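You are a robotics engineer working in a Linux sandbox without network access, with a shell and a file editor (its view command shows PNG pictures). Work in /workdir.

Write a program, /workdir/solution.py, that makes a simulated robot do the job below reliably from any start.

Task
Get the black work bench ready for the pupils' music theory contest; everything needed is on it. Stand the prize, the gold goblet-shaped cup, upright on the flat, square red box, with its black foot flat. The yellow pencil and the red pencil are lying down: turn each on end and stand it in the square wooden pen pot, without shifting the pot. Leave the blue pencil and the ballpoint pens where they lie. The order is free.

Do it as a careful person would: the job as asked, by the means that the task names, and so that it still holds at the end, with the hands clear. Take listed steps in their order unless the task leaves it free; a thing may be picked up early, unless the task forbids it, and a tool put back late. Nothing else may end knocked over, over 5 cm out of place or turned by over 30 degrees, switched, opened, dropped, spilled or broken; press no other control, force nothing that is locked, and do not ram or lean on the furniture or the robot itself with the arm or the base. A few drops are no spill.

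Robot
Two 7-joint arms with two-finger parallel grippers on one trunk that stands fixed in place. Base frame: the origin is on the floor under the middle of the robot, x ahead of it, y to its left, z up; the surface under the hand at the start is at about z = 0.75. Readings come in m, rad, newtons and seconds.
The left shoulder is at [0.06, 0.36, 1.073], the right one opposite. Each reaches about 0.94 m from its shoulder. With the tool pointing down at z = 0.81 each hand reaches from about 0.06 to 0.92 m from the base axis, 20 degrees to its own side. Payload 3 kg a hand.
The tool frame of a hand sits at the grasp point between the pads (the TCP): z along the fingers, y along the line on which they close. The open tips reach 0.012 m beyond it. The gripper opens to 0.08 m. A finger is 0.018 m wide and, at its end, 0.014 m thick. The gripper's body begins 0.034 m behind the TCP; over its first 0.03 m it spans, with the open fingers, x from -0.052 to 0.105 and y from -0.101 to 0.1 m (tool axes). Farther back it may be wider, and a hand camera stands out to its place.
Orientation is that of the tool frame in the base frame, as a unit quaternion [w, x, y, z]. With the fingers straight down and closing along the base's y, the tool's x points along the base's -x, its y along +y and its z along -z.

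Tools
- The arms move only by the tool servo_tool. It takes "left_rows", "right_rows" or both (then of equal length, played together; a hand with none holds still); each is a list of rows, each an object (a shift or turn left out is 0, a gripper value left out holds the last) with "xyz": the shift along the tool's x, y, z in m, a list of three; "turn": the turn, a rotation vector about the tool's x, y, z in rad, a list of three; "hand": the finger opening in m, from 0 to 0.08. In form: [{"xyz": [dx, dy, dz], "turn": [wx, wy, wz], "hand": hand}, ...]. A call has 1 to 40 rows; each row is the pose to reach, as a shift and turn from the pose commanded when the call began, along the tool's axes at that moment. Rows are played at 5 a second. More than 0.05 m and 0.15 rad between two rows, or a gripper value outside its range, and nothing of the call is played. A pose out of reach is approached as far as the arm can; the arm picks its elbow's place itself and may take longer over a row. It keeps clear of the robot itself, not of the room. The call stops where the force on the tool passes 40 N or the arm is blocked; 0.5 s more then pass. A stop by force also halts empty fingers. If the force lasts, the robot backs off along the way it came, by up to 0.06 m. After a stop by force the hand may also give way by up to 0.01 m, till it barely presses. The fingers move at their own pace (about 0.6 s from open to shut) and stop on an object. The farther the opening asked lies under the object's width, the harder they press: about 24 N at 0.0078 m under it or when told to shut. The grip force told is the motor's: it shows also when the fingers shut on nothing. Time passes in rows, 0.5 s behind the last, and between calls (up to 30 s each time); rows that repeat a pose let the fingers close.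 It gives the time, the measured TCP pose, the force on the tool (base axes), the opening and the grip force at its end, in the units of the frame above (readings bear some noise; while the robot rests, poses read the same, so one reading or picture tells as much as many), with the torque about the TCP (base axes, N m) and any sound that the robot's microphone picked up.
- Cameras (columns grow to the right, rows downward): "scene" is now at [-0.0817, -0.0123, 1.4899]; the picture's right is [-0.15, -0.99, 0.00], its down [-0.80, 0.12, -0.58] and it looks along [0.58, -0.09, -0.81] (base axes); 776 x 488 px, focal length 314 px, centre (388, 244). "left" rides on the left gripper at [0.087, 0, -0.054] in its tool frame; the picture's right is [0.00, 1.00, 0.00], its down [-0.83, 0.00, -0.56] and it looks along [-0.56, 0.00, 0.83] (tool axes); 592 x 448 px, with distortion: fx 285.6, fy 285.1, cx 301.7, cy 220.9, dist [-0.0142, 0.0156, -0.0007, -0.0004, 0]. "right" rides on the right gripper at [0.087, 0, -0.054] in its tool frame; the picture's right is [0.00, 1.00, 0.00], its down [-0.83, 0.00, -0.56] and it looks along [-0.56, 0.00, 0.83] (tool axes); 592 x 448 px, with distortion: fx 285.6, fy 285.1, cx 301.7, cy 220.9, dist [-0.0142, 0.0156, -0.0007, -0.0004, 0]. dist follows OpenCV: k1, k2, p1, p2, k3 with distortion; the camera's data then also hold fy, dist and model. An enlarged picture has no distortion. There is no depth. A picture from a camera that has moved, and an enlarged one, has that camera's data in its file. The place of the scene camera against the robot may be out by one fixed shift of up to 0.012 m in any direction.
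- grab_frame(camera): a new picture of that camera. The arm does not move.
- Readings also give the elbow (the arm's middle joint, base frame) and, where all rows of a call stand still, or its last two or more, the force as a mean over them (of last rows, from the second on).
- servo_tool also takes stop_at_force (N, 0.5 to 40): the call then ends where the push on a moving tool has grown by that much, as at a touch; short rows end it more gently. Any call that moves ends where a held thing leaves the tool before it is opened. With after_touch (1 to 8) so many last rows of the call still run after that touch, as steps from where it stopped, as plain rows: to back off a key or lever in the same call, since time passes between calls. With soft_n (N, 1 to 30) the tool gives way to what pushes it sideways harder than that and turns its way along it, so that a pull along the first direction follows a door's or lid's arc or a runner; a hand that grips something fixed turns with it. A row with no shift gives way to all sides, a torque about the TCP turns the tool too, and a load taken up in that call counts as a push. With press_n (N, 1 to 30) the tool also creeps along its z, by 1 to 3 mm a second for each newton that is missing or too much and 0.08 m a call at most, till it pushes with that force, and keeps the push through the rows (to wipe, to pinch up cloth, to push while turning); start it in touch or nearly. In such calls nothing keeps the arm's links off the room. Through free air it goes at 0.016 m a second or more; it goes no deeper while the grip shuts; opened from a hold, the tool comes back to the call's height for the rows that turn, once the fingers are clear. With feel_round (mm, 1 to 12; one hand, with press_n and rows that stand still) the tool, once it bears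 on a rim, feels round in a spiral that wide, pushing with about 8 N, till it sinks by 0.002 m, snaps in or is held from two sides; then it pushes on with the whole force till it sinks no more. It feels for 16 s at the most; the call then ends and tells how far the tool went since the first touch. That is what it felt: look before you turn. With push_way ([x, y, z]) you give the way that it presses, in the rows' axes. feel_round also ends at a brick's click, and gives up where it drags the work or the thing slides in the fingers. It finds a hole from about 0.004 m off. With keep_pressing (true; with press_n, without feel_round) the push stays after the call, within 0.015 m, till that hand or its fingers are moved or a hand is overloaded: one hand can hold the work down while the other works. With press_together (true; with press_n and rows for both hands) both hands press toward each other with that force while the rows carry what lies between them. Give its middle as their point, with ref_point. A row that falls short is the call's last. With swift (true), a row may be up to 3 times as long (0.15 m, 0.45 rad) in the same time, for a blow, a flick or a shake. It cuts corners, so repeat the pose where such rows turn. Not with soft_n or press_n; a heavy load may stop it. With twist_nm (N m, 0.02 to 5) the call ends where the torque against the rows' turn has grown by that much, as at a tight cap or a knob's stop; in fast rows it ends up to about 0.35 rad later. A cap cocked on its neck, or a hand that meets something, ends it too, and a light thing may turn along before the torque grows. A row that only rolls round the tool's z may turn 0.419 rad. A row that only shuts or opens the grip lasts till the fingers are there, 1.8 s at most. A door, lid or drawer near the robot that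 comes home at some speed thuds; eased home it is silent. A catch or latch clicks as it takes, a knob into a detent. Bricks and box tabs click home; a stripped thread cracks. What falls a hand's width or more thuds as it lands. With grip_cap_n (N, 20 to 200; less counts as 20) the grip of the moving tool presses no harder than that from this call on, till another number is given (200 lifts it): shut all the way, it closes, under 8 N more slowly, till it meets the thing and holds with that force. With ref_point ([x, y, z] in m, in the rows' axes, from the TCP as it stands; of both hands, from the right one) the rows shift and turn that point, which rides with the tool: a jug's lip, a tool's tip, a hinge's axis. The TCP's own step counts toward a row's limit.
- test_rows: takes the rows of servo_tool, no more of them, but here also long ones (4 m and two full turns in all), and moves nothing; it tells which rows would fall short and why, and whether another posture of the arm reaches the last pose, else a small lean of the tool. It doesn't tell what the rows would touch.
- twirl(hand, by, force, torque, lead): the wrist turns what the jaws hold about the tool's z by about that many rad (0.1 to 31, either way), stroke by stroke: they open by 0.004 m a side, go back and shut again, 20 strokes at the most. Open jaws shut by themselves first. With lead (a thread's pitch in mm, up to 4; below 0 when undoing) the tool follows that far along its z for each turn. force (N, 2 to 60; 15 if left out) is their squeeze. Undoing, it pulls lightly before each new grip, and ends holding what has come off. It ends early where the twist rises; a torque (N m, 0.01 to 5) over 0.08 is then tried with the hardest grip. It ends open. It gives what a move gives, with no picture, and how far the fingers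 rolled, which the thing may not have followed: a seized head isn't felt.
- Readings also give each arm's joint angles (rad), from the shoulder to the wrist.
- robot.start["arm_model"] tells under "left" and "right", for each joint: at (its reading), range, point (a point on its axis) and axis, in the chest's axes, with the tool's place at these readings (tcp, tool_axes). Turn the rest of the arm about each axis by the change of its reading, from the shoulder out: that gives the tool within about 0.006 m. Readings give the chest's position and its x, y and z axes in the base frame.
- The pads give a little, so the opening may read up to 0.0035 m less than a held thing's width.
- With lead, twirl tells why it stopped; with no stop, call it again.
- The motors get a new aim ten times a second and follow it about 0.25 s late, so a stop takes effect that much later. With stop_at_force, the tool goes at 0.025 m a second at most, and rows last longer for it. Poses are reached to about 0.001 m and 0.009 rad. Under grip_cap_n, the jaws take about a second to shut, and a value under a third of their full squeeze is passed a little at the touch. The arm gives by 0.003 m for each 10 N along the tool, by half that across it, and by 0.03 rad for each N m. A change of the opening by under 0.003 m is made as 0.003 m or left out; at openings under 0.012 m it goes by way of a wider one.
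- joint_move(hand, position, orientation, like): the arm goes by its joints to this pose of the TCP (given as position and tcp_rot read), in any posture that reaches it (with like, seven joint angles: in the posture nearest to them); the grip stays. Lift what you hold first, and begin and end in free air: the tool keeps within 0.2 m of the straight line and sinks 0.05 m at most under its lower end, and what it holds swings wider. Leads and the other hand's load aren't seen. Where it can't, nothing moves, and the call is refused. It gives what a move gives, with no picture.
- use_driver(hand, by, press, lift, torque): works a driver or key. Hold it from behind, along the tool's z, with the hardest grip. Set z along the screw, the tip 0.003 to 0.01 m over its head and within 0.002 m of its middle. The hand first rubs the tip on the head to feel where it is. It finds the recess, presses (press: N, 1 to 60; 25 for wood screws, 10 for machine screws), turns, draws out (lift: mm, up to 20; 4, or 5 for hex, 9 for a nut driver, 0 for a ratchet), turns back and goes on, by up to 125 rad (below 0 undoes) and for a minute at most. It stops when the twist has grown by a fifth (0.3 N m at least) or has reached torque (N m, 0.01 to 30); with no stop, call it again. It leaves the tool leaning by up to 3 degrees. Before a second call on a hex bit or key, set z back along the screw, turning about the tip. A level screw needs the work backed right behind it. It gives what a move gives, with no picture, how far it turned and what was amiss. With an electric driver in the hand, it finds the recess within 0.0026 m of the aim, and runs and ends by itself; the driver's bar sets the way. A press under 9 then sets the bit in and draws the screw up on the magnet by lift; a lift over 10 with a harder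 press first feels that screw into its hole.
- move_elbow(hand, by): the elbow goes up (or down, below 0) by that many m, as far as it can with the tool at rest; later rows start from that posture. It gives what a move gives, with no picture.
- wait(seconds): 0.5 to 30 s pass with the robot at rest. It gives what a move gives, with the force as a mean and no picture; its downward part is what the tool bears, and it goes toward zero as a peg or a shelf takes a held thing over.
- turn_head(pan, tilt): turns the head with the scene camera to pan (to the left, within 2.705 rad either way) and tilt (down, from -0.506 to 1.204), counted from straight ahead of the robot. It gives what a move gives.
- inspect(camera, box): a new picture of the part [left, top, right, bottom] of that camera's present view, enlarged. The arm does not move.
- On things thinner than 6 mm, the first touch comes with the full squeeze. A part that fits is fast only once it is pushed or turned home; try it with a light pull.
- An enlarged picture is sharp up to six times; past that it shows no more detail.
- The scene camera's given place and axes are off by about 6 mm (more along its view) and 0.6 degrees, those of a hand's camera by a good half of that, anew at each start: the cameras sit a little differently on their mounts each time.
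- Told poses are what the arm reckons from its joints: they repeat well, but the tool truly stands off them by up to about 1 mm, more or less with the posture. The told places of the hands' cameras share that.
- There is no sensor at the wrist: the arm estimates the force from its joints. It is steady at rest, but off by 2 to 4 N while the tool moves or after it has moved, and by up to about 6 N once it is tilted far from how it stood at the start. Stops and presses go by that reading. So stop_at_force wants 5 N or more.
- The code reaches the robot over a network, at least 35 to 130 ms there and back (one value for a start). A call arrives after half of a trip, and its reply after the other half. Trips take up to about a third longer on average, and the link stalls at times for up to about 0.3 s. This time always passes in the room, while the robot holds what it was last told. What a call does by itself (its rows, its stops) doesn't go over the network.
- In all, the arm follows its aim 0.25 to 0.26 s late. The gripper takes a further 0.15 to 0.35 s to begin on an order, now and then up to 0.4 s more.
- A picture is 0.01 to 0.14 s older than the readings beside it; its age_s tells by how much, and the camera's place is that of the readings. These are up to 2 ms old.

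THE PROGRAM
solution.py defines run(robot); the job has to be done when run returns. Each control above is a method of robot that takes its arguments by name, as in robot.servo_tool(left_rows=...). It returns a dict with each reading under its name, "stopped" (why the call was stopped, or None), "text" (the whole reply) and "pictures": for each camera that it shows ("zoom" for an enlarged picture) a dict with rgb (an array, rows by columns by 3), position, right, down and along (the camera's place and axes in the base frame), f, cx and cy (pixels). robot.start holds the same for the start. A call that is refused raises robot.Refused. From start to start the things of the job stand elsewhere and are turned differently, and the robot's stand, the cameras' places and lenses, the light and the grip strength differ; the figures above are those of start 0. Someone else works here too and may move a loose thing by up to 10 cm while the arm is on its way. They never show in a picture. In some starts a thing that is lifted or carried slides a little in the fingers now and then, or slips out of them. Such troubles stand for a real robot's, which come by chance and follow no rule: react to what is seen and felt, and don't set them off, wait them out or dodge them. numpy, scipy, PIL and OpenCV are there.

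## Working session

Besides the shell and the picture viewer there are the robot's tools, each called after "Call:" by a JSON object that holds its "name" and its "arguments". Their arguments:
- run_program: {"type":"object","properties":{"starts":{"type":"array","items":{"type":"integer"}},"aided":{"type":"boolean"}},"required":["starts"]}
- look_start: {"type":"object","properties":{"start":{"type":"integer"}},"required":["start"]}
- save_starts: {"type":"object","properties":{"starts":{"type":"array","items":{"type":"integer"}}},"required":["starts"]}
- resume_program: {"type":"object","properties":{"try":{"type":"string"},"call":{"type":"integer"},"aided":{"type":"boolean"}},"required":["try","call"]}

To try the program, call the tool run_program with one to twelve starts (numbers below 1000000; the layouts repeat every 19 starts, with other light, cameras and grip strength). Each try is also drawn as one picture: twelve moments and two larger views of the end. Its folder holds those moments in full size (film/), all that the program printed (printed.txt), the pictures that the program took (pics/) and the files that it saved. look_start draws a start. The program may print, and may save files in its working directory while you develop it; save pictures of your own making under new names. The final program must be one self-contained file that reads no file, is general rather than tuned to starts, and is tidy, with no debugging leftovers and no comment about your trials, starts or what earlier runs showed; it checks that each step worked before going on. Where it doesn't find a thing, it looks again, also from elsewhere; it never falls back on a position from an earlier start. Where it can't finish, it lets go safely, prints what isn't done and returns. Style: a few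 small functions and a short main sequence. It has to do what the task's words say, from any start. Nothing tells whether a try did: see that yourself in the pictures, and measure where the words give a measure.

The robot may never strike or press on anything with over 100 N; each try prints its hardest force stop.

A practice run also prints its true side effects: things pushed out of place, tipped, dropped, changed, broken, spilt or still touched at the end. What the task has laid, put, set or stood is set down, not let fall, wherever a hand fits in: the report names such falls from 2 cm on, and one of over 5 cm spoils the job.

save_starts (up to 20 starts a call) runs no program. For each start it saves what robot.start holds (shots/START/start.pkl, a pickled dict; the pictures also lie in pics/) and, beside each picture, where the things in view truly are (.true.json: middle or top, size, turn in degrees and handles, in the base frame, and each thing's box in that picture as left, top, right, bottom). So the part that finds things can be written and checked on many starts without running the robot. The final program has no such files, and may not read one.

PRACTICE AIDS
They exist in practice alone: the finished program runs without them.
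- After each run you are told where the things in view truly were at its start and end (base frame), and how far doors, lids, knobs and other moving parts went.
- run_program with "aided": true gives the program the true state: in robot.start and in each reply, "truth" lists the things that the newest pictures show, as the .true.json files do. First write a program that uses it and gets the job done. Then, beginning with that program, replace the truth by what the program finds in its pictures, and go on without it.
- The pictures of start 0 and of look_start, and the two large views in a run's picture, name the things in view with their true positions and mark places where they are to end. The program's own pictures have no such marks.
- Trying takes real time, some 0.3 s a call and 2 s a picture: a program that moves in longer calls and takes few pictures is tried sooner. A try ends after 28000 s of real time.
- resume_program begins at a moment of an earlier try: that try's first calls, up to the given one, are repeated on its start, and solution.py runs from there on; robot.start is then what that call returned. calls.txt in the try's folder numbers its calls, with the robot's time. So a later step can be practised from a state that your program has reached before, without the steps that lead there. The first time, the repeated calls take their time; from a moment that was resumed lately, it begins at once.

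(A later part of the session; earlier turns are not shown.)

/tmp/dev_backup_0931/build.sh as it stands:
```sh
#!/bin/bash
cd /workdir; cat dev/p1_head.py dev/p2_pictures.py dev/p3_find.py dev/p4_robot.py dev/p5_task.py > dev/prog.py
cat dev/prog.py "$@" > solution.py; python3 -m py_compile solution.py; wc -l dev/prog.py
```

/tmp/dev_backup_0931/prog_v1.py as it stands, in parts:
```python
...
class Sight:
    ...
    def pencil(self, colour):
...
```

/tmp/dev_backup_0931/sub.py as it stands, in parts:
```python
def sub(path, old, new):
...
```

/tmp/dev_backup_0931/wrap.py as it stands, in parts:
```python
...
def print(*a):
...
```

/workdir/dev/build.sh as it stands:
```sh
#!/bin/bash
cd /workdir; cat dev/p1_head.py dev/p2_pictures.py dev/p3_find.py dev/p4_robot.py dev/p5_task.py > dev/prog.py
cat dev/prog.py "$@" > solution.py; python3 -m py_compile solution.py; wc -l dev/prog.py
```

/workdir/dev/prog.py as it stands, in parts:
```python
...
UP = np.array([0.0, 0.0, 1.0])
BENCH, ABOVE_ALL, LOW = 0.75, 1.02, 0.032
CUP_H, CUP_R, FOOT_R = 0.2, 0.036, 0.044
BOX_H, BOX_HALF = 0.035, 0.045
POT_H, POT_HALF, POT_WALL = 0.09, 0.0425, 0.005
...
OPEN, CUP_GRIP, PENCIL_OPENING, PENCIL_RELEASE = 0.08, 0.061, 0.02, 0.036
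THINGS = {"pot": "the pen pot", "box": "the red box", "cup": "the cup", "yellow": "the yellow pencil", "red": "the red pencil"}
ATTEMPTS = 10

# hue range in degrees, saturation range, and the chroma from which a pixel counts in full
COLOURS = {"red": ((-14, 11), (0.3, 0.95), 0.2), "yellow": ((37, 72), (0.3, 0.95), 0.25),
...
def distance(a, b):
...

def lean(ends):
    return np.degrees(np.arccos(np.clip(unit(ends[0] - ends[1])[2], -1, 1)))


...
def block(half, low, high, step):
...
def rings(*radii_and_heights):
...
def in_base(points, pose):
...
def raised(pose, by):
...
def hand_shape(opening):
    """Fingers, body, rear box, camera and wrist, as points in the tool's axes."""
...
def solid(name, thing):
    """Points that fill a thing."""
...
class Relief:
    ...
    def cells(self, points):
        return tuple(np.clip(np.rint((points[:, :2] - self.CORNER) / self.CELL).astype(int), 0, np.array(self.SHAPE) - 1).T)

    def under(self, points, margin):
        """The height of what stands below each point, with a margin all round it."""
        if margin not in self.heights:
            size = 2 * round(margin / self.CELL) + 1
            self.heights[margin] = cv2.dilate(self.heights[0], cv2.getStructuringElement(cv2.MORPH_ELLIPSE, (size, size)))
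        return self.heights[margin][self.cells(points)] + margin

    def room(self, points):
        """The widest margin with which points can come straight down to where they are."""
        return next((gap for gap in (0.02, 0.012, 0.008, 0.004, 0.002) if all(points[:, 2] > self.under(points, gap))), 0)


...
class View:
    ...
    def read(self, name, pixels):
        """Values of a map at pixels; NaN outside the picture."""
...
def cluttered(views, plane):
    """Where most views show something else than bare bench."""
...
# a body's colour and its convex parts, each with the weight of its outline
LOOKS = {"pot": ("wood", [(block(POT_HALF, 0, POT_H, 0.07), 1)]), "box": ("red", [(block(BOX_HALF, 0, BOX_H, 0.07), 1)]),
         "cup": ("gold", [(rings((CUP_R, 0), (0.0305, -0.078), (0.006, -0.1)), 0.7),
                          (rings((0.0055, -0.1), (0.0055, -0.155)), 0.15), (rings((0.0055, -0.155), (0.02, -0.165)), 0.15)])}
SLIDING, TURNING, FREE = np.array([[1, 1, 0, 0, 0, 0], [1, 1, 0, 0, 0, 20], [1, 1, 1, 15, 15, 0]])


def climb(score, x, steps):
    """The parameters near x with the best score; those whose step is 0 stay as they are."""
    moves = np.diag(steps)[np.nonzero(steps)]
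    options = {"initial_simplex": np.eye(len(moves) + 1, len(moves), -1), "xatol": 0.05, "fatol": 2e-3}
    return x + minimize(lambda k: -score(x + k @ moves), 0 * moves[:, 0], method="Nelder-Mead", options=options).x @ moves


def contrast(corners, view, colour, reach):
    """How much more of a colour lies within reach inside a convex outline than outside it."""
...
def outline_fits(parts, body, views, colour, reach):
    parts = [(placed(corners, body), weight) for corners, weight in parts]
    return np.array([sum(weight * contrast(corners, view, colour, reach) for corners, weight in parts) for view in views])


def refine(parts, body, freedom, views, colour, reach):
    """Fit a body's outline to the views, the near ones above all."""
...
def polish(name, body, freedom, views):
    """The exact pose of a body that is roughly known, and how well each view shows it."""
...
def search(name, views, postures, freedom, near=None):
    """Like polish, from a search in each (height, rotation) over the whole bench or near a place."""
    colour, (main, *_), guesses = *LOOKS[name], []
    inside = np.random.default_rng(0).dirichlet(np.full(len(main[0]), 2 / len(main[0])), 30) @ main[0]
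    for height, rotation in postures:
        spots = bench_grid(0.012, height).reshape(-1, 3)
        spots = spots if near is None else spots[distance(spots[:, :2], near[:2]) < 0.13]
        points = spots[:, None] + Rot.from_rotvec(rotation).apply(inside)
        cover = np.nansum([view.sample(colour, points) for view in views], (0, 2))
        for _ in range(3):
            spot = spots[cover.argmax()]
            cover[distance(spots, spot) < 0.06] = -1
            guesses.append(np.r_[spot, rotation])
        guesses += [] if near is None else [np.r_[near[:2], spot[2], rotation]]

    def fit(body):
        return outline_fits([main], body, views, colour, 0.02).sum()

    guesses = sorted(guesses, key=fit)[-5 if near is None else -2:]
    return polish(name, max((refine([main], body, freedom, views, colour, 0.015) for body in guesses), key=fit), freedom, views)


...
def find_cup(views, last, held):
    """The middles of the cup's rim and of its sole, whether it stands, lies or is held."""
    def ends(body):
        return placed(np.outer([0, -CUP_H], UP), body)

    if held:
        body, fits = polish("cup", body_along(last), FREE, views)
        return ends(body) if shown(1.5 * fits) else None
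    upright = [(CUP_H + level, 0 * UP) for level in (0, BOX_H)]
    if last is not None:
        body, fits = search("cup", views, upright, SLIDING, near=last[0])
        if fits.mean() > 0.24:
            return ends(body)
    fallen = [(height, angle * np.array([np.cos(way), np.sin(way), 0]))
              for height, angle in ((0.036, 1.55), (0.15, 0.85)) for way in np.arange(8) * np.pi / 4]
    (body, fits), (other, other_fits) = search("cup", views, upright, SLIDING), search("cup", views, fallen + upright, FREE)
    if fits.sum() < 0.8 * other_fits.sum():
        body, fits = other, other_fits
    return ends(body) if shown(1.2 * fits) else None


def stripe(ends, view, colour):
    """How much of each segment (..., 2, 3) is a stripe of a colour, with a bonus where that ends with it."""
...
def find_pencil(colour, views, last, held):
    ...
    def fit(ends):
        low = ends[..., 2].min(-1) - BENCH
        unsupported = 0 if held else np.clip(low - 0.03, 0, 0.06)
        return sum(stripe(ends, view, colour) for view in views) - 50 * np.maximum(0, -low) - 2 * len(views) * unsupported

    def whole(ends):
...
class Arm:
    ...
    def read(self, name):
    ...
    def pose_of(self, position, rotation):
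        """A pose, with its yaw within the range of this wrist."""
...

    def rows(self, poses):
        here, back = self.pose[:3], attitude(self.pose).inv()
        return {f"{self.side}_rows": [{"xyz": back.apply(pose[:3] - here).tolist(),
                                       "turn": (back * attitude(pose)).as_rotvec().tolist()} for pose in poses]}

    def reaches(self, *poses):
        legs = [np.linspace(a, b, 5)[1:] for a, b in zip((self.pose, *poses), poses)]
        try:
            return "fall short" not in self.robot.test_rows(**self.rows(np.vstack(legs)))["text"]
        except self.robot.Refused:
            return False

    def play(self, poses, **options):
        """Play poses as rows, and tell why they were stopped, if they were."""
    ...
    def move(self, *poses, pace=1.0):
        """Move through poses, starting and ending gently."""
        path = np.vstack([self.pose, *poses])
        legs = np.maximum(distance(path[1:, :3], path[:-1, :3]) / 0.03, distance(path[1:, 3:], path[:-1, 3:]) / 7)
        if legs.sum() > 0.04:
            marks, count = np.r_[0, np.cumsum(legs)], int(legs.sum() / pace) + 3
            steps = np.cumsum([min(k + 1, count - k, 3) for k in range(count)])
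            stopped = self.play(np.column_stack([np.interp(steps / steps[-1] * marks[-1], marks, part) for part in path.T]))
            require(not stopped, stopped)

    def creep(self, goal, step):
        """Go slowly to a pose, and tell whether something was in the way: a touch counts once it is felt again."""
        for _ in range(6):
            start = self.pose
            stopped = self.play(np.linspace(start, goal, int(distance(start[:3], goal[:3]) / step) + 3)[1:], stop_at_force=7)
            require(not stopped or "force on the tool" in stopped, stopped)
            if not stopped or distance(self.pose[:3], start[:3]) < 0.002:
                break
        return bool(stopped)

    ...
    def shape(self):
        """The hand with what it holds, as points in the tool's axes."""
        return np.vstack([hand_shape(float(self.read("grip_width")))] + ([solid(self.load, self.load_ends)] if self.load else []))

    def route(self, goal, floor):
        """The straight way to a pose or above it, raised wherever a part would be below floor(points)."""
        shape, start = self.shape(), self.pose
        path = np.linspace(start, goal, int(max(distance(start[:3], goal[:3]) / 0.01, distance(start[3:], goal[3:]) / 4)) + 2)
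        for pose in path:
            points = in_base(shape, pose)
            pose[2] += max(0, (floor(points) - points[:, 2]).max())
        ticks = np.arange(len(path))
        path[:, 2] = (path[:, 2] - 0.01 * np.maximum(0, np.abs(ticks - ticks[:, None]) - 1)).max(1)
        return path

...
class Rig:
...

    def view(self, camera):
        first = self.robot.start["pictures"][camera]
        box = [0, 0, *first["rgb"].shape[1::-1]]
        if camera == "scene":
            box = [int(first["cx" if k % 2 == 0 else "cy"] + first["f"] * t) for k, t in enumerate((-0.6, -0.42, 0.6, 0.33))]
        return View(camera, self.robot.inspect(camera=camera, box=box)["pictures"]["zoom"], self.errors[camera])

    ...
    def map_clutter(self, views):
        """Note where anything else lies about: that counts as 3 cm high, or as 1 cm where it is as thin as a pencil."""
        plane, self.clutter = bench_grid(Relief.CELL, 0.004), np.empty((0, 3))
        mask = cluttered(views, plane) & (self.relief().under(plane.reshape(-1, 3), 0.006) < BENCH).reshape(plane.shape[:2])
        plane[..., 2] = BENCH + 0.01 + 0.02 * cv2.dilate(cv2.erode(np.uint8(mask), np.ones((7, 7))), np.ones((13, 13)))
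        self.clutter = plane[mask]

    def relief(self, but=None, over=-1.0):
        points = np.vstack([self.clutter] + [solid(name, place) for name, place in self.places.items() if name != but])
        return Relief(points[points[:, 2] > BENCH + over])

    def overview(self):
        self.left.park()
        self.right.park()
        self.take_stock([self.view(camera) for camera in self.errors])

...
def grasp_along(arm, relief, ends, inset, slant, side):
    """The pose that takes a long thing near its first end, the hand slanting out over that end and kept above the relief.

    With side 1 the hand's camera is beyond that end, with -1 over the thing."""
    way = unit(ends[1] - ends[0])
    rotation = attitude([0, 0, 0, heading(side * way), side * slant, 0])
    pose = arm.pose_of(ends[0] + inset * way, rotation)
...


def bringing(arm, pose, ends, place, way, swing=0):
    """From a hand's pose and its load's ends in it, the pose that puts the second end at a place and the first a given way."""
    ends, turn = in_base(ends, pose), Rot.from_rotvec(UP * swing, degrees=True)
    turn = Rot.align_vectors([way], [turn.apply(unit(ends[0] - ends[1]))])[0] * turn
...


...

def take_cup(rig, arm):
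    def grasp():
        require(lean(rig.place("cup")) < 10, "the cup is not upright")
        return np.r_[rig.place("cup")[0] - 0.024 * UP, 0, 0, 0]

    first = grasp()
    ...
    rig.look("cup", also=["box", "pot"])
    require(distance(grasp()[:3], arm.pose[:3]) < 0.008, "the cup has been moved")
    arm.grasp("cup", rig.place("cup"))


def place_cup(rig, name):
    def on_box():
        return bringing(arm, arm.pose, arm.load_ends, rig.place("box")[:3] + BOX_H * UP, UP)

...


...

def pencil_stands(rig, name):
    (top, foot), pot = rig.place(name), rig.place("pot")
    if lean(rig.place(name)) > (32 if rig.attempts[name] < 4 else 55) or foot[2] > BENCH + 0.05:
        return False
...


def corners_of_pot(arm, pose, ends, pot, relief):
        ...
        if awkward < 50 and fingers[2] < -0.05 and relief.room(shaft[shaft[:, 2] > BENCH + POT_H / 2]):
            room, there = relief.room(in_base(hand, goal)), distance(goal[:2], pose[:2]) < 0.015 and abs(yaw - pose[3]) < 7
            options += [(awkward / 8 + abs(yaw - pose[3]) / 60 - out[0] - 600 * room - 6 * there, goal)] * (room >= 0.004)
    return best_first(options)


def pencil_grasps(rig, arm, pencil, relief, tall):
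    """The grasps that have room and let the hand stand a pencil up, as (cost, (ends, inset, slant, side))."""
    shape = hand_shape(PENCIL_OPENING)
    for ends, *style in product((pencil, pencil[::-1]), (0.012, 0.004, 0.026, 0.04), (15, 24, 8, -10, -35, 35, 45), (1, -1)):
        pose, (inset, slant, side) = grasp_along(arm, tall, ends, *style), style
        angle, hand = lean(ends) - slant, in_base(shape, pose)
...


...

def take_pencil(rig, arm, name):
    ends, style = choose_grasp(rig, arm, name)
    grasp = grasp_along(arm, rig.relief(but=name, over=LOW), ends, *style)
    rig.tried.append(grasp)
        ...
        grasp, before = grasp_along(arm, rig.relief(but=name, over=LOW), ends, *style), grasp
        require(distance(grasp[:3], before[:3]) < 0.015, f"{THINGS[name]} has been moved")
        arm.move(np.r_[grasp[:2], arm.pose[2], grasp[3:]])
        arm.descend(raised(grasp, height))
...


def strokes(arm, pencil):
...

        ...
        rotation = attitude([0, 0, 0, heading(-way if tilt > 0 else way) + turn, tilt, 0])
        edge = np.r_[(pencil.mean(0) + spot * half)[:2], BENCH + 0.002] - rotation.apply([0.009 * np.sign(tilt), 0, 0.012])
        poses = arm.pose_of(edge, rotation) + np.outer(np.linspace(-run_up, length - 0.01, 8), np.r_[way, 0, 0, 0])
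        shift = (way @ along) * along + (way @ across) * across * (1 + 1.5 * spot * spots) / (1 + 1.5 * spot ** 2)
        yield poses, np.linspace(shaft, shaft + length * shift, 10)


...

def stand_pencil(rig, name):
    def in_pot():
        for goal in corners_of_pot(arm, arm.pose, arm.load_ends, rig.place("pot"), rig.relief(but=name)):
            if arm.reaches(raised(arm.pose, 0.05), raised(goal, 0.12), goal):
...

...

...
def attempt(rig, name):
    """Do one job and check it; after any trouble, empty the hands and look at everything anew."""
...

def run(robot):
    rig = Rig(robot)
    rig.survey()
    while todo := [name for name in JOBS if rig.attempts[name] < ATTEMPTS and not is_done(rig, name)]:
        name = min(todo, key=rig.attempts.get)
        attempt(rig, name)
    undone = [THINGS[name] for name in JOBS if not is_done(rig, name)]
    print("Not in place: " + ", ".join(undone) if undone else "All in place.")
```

```bash
cd /workdir && echo == 127; awk '/has been moved/{f=1} f' runs/028_start127/log.txt | grep -B22 -A20 "not seen in its" | grep -E "see.*(red|pot)| l |PRINT" | cut -c1-200 | head -32; cat runs/028_start132/calls.txt | grep -i -E "40|force" | cut -c1-200 | head
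```

```text
== 127
172 293.4 l 10 [0.7578 0.169  0.7642] [ -2.3 -15.2   0. ] F [0.0, 0.6, 2.4] w 0.0199 0.1 q [-0.1  1.3  0.7  0.9 -0.7  1.4  0.4] 7  
173 294.7 l 2 [0.7579 0.1689 0.7642] [ -2.3 -15.2   0. ] F [-0.4, 0.0, 3.7] w 0.0067 39.3 q [-0.1  1.3  0.7  0.9 -0.7  1.4  0.4]   
175 299.6 l 21 [0.5567 0.1177 1.0005] [-76.8  77.9   2.2] F [-5.5, 1.8, 0.3] w 0.0067 38.7 q [-1.3  1.7  1.4  2.4 -1.1  0.2 -0.8]   
     see 74 red [0.5634 0.1043 0.9442] lean 4 hd 137 127/58/172  0.3s
     see 74 pot [0.5901 0.0782 0.795 ] yaw 450.8 72/0/64  0.1s
180 301.8 l 3 [0.5551 0.1193 0.9985] [-75.1  78.4   2.5] F [-6.1, 1.7, 0.4] w 0.0067 39.1 q [-1.3  1.6  1.3  2.5 -1.   0.1 -0.9]   
181 306.2 l 19 [0.5542 0.1193 0.9091] [-75.2  78.4   2. ] F [-5.0, 0.7, -0.5] w 0.0067 39.1 q [-1.2  1.7  1.2  2.4 -0.8  0.1 -1.2] 7  
182 308.2 l 22 [0.5542 0.119  0.9013] [-75.2  78.4   2. ] F [-6.3, 1.3, -0.1] w 0.0067 39.0 q [-1.2  1.7  1.2  2.4 -0.8  0.1 -1.2] 7 stopped in row 7 (left hand): the force on the tool changed by as m
183 309.3 l 18 [0.5543 0.1191 0.9013] [-75.2  78.4   2. ] F [-6.0, 2.1, -0.7] w 0.0067 38.9 q [-1.2  1.7  1.2  2.4 -0.8  0.1 -1.2] 7 stopped in row 3 (left hand): the force on the tool changed by as m
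184 310.7 l 2 [0.5543 0.1191 0.9013] [-75.2  78.4   2. ] F [-5.8, 2.2, -1.1] w 0.0357 0.0 q [-1.2  1.7  1.2  2.4 -0.8  0.1 -1.2]   
185 312.7 l 7 [0.5393 0.1759 0.9132] [-75.2  78.4   2. ] F [-6.7, 2.3, -1.4] w 0.0357 0.0 q [-1.4  1.6  1.2  2.5 -0.6  0.2 -1.4]   
186 315.0 l 9 [0.5386 0.1764 1.12  ] [-75.2  78.3   1.9] F [-5.0, 1.7, -1.9] w 0.0357 0.0 q [-1.5  1.4  1.7  2.6 -0.5  0.3 -1. ]   
187 317.4 l 0 [0.6601 0.3602 1.1304] [-90.1   5.1   0.2] F [0.7, -0.5, -1.6] w 0.0357 0.2 q [-1.2  0.6  1.5  1.7 -0.6  1.4 -1.2]   
188 318.6 l 3 [0.6601 0.3602 1.13  ] [-90.1   5.1  -0.2] F [0.3, -0.4, -0.8] w 0.0357 0.0 q [-1.2  0.6  1.5  1.7 -0.6  1.4 -1.2]   
     see 77 pot [0.5907 0.0829 0.795 ] yaw 451.0 75/55/43  0.1s
     see 77 red [0.5775 0.0895 0.8194] lean 53 hd 132 75/76/56  0.3s
PRINT While placing the red pencil: the red pencil is not seen in its place
193 322.6 l 0 [0.6599 0.3597 1.1297] [-90.1   5.1  -0.2] F [0.1, 1.0, -1.0] w 0.0357 0.0 q [-1.2  0.6  1.5  1.7 -0.6  1.4 -1.2]   
194 323.8 l 3 [0.6602 0.3607 1.1301] [-90.1   5.    0.3] F [-0.3, 0.7, -0.9] w 0.0357 0.1 q [-1.2  0.6  1.5  1.7 -0.6  1.4 -1.2]   
196 328.1 l 15 [0.5206 0.1491 1.1295] [0.  5.  0.5] F [1.7, -0.2, -0.7] w 0.0357 0.0 q [-1.7  0.3  2.3  2.2 -0.3  1.2  0.7]   
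198 331.8 l 15 [0.6801 0.1603 1.0991] [-80.1 -29.9  -0.3] F [1.0, -2.3, 1.2] w 0.0357 0.1 q [-2.1 -0.7  2.2  1.3  0.1  1.6 -1.2]   
200 335.6 l 15 [0.7597 0.1407 1.1213] [-164.6  -30.     0.2] F [2.6, -1.3, -1.6] w 0.0357 0.0 q [-2.2 -0.4  2.4  1.6 -0.   0.7 -2.5]   
202 339.1 l 14 [0.6604 0.3599 1.1297] [-90.2   4.7   0.2] F [-0.1, -1.0, -0.9] w 0.0357 0.0 q [-2.3 -0.2  2.2  1.8  0.3  1.3 -1.7]   
     see 86 pot [0.5903 0.0791 0.795 ] yaw 540.6 72/45/42/47/78/53/54/41/67  0.2s
     see 86 red [0.5769 0.0934 0.8169] lean 49 hd 134 122/124/108/69/119/90/80/61/82  1.8s
40 75.3 s servo_tool
83 140.9 s servo_tool
```

```bash
cd /workdir && cp -r dev /tmp/dev_backup_028 && cat dev/sub.py && awk 'length > 120 {print FILENAME": "FNR": "length}' dev/p[1-5]_*.py | wc -l; awk 'length > 120 {print FILENAME":"FNR":"length}' dev/p[1-5]_*.py | tr '\n' ' '; python3 -m pyflakes dev/prog.py 2>&1 | head; python3 --version
```

```text
def sub(path, old, new):
    path = '/workdir/dev/' + path + '.py'
    s = open(path).read(); assert s.count(old) == 1, (path, old, s.count(old)); open(path, 'w').write(s.replace(old, new))
23
dev/p1_head.py:23:127 dev/p1_head.py:139:124 dev/p1_head.py:145:122 dev/p1_head.py:150:122 dev/p3_find.py:4:121 dev/p3_find.py:6:125 dev/p3_find.py:14:122 dev/p3_find.py:31:122 dev/p3_find.py:67:128 dev/p3_find.py:100:124 dev/p3_find.py:134:122 dev/p4_robot.py:57:124 dev/p4_robot.py:64:125 dev/p4_robot.py:79:130 dev/p4_robot.py:84:126 dev/p4_robot.py:153:125 dev/p4_robot.py:188:124 dev/p5_task.py:8:122 dev/p5_task.py:20:127 dev/p5_task.py:86:123 dev/p5_task.py:87:122 dev/p5_task.py:94:125 dev/p5_task.py:144:123 
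python3.13: No module named pyflakes
Python 3.13.15
```

```bash
cd /workdir && cat > /tmp/edit.py <<'EOF'
import sys; sys.path.insert(0, '/workdir/dev')
from sub import sub
# ---- behaviour
sub('p4_robot', '''        """Go slowly to a pose, and tell whether something was in the way: a touch counts once it is felt again."""
        for _ in range(6):
            start = self.pose
            stopped = self.play(np.linspace(start, goal, int(distance(start[:3], goal[:3]) / step) + 3)[1:], stop_at_force=7)
''', '''        """Go to a pose, ever more slowly, and tell whether something was in the way; a touch has to be felt twice."""
        for _ in range(6):
            start = self.pose
            to_go = np.linspace(1, 0, int(distance(start[:3], goal[:3]) / step) + 4)[1:] ** 1.6
            stopped = self.play(goal + np.outer(to_go, start - goal), stop_at_force=7)
''')
sub('p5_task', '''f"{THINGS[name]} has been moved")
        arm.move''', '''f"the planned grasp no longer fits {THINGS[name]}")
        arm.move''')
sub('p5_task', '"the cup has been moved")', '"the cup is not between the fingers")')
# ---- layout
sub('p1_head', '''THINGS = {"pot": "the pen pot", "box": "the red box", "cup": "the cup", "yellow": "the yellow pencil", "red": "the red pencil"}
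ATTEMPTS = 10
''', '''THINGS = {"pot": "the pen pot", "box": "the red box", "cup": "the cup",
          "yellow": "the yellow pencil", "red": "the red pencil"}
ATTEMPTS = 10
''')
sub('p1_head', '''BENCH, ABOVE_ALL, LOW = 0.75, 1.02, 0.032
''', '''BENCH, ABOVE_ALL = 0.75, 1.02
LOW = 0.032  # things up to this height hinder a grasp, but do not lift it
''')
sub('p1_head', '''        return tuple(np.clip(np.rint((points[:, :2] - self.CORNER) / self.CELL).astype(int), 0, np.array(self.SHAPE) - 1).T)
''', '''        cells = np.rint((points[:, :2] - self.CORNER) / self.CELL).astype(int)
        return tuple(np.clip(cells, 0, np.array(self.SHAPE) - 1).T)
''')
sub('p1_head', '''            size = 2 * round(margin / self.CELL) + 1
            self.heights[margin] = cv2.dilate(self.heights[0], cv2.getStructuringElement(cv2.MORPH_ELLIPSE, (size, size)))
''', '''            disc = cv2.getStructuringElement(cv2.MORPH_ELLIPSE, (2 * round(margin / self.CELL) + 1,) * 2)
            self.heights[margin] = cv2.dilate(self.heights[0], disc)
''')
sub('p1_head', '''        return next((gap for gap in (0.02, 0.012, 0.008, 0.004, 0.002) if all(points[:, 2] > self.under(points, gap))), 0)
''', '''        margins = 0.02, 0.012, 0.008, 0.004, 0.002
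        return next((margin for margin in margins if all(points[:, 2] > self.under(points, margin))), 0)
''')
sub('p1_head', '''def lean(ends):
''', '''def lean(ends):
    """How many degrees a long thing is off upright."""
''')
sub('p3_find', '''LOOKS = {"pot": ("wood", [(block(POT_HALF, 0, POT_H, 0.07), 1)]), "box": ("red", [(block(BOX_HALF, 0, BOX_H, 0.07), 1)]),
         "cup": ("gold", [(rings((CUP_R, 0), (0.0305, -0.078), (0.006, -0.1)), 0.7),
                          (rings((0.0055, -0.1), (0.0055, -0.155)), 0.15), (rings((0.0055, -0.155), (0.02, -0.165)), 0.15)])}
SLIDING''', '''LOOKS = {"pot": ("wood", [(block(POT_HALF, 0, POT_H, 0.07), 1)]),
         "box": ("red", [(block(BOX_HALF, 0, BOX_H, 0.07), 1)]),
         "cup": ("gold", [(rings((CUP_R, 0), (0.0305, -0.078), (0.006, -0.1)), 0.7),
                          (rings((0.0055, -0.1), (0.0055, -0.155)), 0.15),
                          (rings((0.0055, -0.155), (0.02, -0.165)), 0.15)])}
# which of a body's six numbers a fit may change, and how readily
SLIDING''')
sub('p3_find', '''    return x + minimize(lambda k: -score(x + k @ moves), 0 * moves[:, 0], method="Nelder-Mead", options=options).x @ moves
''', '''    best = minimize(lambda k: -score(x + k @ moves), np.zeros(len(moves)), method="Nelder-Mead", options=options)
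    return x + best.x @ moves
''')
sub('p3_find', '''    return np.array([sum(weight * contrast(corners, view, colour, reach) for corners, weight in parts) for view in views])
''', '''    return np.array([sum(weight * contrast(part, view, colour, reach) for part, weight in parts) for view in views])
''')
sub('p3_find', '''    return polish(name, max((refine([main], body, freedom, views, colour, 0.015) for body in guesses), key=fit), freedom, views)
''', '''    best = max((refine([main], body, freedom, views, colour, 0.015) for body in guesses), key=fit)
    return polish(name, best, freedom, views)
''')
sub('p3_find', '''    (body, fits), (other, other_fits) = search("cup", views, upright, SLIDING), search("cup", views, fallen + upright, FREE)
''', '''    body, fits = search("cup", views, upright, SLIDING)
    other, other_fits = search("cup", views, fallen + upright, FREE)
''')
sub('p3_find', '''        unsupported = 0 if held else np.clip(low - 0.03, 0, 0.06)
        return sum(stripe(ends, view, colour) for view in views) - 50 * np.maximum(0, -low) - 2 * len(views) * unsupported
''', '''        sunk, afloat = np.maximum(0, -low), 0 if held else np.clip(low - 0.03, 0, 0.06)
        return sum(stripe(ends, view, colour) for view in views) - 50 * sunk - 2 * len(views) * afloat
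''')
sub('p4_robot', '''            stopped = self.play(np.column_stack([np.interp(steps / steps[-1] * marks[-1], marks, part) for part in path.T]))
''', '''            ticks = steps / steps[-1] * marks[-1]
            stopped = self.play(np.column_stack([np.interp(ticks, marks, part) for part in path.T]))
''')
sub('p4_robot', '''        return np.vstack([hand_shape(float(self.read("grip_width")))] + ([solid(self.load, self.load_ends)] if self.load else []))
''', '''        hand = hand_shape(float(self.read("grip_width")))
        return np.vstack([hand, solid(self.load, self.load_ends)]) if self.load else hand
''')
sub('p4_robot', '''        path = np.linspace(start, goal, int(max(distance(start[:3], goal[:3]) / 0.01, distance(start[3:], goal[3:]) / 4)) + 2)
''', '''        steps = max(distance(start[:3], goal[:3]) / 0.01, distance(start[3:], goal[3:]) / 4)
        path = np.linspace(start, goal, int(steps) + 2)
''')
sub('p4_robot', '''            box = [int(first["cx" if k % 2 == 0 else "cy"] + first["f"] * t) for k, t in enumerate((-0.6, -0.42, 0.6, 0.33))]
''', '''            box = np.int_([first["cx"], first["cy"]] * 2 + first["f"] * np.array([-0.6, -0.42, 0.6, 0.33])).tolist()
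''')
sub('p4_robot', '''    def view(self, camera):
''', '''    def view(self, camera):
        """A new, enlarged picture: all that a hand's camera sees, or the scene camera's part with the bench."""
''')
sub('p4_robot', '''        mask = cluttered(views, plane) & (self.relief().under(plane.reshape(-1, 3), 0.006) < BENCH).reshape(plane.shape[:2])
''', '''        unknown = self.relief().under(plane.reshape(-1, 3), 0.006) < BENCH
        mask = cluttered(views, plane) & unknown.reshape(plane.shape[:2])
''')
sub('p4_robot', '''    def relief(self, but=None, over=-1.0):
''', '''    def relief(self, but=None, over=-1.0):
        """The relief of everything but one thing, as far as it is over some height."""
''')
sub('p4_robot', '''    def overview(self):
''', '''    def overview(self):
        """Find everything anew, with the hands out of the way."""
''')
sub('p4_robot', '''    def reaches(self, *poses):
''', '''    def reaches(self, *poses):
        """Whether the arm could go through these poses from where it is."""
''')
sub('p4_robot', '''    def rows(self, poses):
''', '''    def rows(self, poses):
        """Poses as rows, counted from where the hand is."""
''')
sub('p5_task', '''    """The pose that takes a long thing near its first end, the hand slanting out over that end and kept above the relief.
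''', '''    """The pose that takes a long thing near its first end, slanting out over that end and kept above the relief.
''')
sub('p5_task', '''    """From a hand's pose and its load's ends in it, the pose that puts the second end at a place and the first a given way."""
''', '''    """The pose that puts the second of a load's ends (in the tool's axes) at a place, and the first a given way."""
''')
sub('p5_task', '''            room, there = relief.room(in_base(hand, goal)), distance(goal[:2], pose[:2]) < 0.015 and abs(yaw - pose[3]) < 7
            options += [(awkward / 8 + abs(yaw - pose[3]) / 60 - out[0] - 600 * room - 6 * there, goal)] * (room >= 0.004)
''', '''            room, swing = relief.room(in_base(hand, goal)), abs(yaw - pose[3])
            there = distance(goal[:2], pose[:2]) < 0.015 and swing < 7
            if room >= 0.004:
                options.append((awkward / 8 + swing / 60 - out[0] - 600 * room - 6 * there, goal))
''')
sub('p5_task', '''    shape = hand_shape(PENCIL_OPENING)
    for ends, *style in product((pencil, pencil[::-1]), (0.012, 0.004, 0.026, 0.04), (15, 24, 8, -10, -35, 35, 45), (1, -1)):
''', '''    shape, insets, slants = hand_shape(PENCIL_OPENING), (0.012, 0.004, 0.026, 0.04), (15, 24, 8, -10, -35, 35, 45)
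    for ends, *style in product((pencil, pencil[::-1]), insets, slants, (1, -1)):
''')
sub('p5_task', '''        edge = np.r_[(pencil.mean(0) + spot * half)[:2], BENCH + 0.002] - rotation.apply([0.009 * np.sign(tilt), 0, 0.012])
        poses = arm.pose_of(edge, rotation) + np.outer(np.linspace(-run_up, length - 0.01, 8), np.r_[way, 0, 0, 0])
''', '''        contact = np.r_[(pencil.mean(0) + spot * half)[:2], BENCH + 0.002]
        pose = arm.pose_of(contact - rotation.apply([0.009 * np.sign(tilt), 0, 0.012]), rotation)
        poses = pose + np.outer(np.linspace(-run_up, length - 0.01, 8), np.r_[way, 0, 0, 0])
''')
sub('p5_task', '''def take_cup(rig, arm):
''', '''def take_cup(rig, arm):
    """Grasp the cup's bowl from above."""
''')
sub('p5_task', '''def place_cup(rig, name):
''', '''def place_cup(rig, name):
    """Carry the cup low to the box, line its foot up, and set it down by touch."""
''')
sub('p5_task', '''def take_pencil(rig, arm, name):
''', '''def take_pencil(rig, arm, name):
    """Grasp a pencil near one end, looking again on the way down."""
''')
sub('p5_task', '''def stand_pencil(rig, name):
''', '''def stand_pencil(rig, name):
    """Turn a pencil on end and lower it to the pot's floor, while the other hand's camera watches."""
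''')
sub('p5_task', '''def pencil_stands(rig, name):
''', '''def pencil_stands(rig, name):
    """Whether a pencil is in the pot and steep; one that keeps sliding may at last lean across it."""
''')
sub('p5_task', '''def run(robot):
''', '''def run(robot):
    """Survey the bench, and take the jobs in turn until each is seen to be done or has had its attempts."""
''')
sub('p5_task', '''        name = min(todo, key=rig.attempts.get)
        attempt(rig, name)
''', '''        attempt(rig, min(todo, key=rig.attempts.get))
''')
EOF
python3 /tmp/edit.py && dev/build.sh dev/wrap.py && awk 'length > 120 {print FILENAME":"FNR":"length": "$0}' dev/p[1-5]_*.py; python3 - <<'EOF'
import ast, re
src=open('/workdir/dev/prog.py').read(); t=ast.parse(src)
names=[n.name for n in ast.walk(t) if isinstance(n,(ast.FunctionDef,ast.ClassDef))]+[x.id for n in t.body if isinstance(n,ast.Assign) for tt in n.targets for x in ast.walk(tt) if isinstance(x,ast.Name)]
print('unused', [n for n in names if len(re.findall(r'\b'+n+r'\b',src))<2])
print('longest', sorted([(n.end_lineno-n.lineno+1,n.name) for n in ast.walk(t) if isinstance(n,ast.FunctionDef)])[-6:])
import numpy as np
first={'cx':388.0,'cy':244.0,'f':314.2}
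print(np.int_([first["cx"], first["cy"]] * 2 + first["f"] * np.array([-0.6, -0.42, 0.6, 0.33])).tolist(), [int(first["cx" if k % 2 == 0 else "cy"] + first["f"] * t) for k, t in enumerate((-0.6, -0.42, 0.6, 0.33))])
for d,step in ((0.04,0.005),(0.1,0.005),(0.04,0.002),(0.027,0.002)):
    g=np.linspace(1,0,int(d/step)+4)**1.6*d*1000; print(np.round(-np.diff(g),1))
EOF
```

```text
915 dev/prog.py
unused ['run']
longest [(16, 'take_pencil'), (19, 'nudge_pencil'), (20, 'find_cup'), (21, 'search'), (24, 'stand_pencil'), (27, 'find_pencil')]
[199, 112, 576, 347] [199, 112, 576, 347]
[5.7 5.3 5.  4.6 4.2 3.8 3.4 2.9 2.4 1.8 0.9]
[6.9 6.7 6.5 6.3 6.1 5.9 5.7 5.5 5.3 5.1 4.8 4.6 4.3 4.1 3.8 3.6 3.3 2.9
 2.6 2.2 1.8 1.3 0.7]
[2.7 2.7 2.6 2.5 2.4 2.4 2.3 2.2 2.1 2.  1.9 1.8 1.7 1.6 1.5 1.4 1.3 1.2
 1.  0.9 0.7 0.5 0.3]
[2.6 2.5 2.4 2.3 2.2 2.1 2.  1.8 1.7 1.6 1.4 1.3 1.1 0.9 0.6 0.3]
```

```bash
cd /workdir && python3 - <<'EOF'
import sys; sys.path.insert(0, '/workdir/dev')
from sub import sub
sub('p4_robot', 'self.creep(raised(self.pose, -depth), 0.002)', 'self.creep(raised(self.pose, -depth), 0.0015)')
EOF
dev/build.sh dev/wrap.py
```

```text
915 dev/prog.py
```

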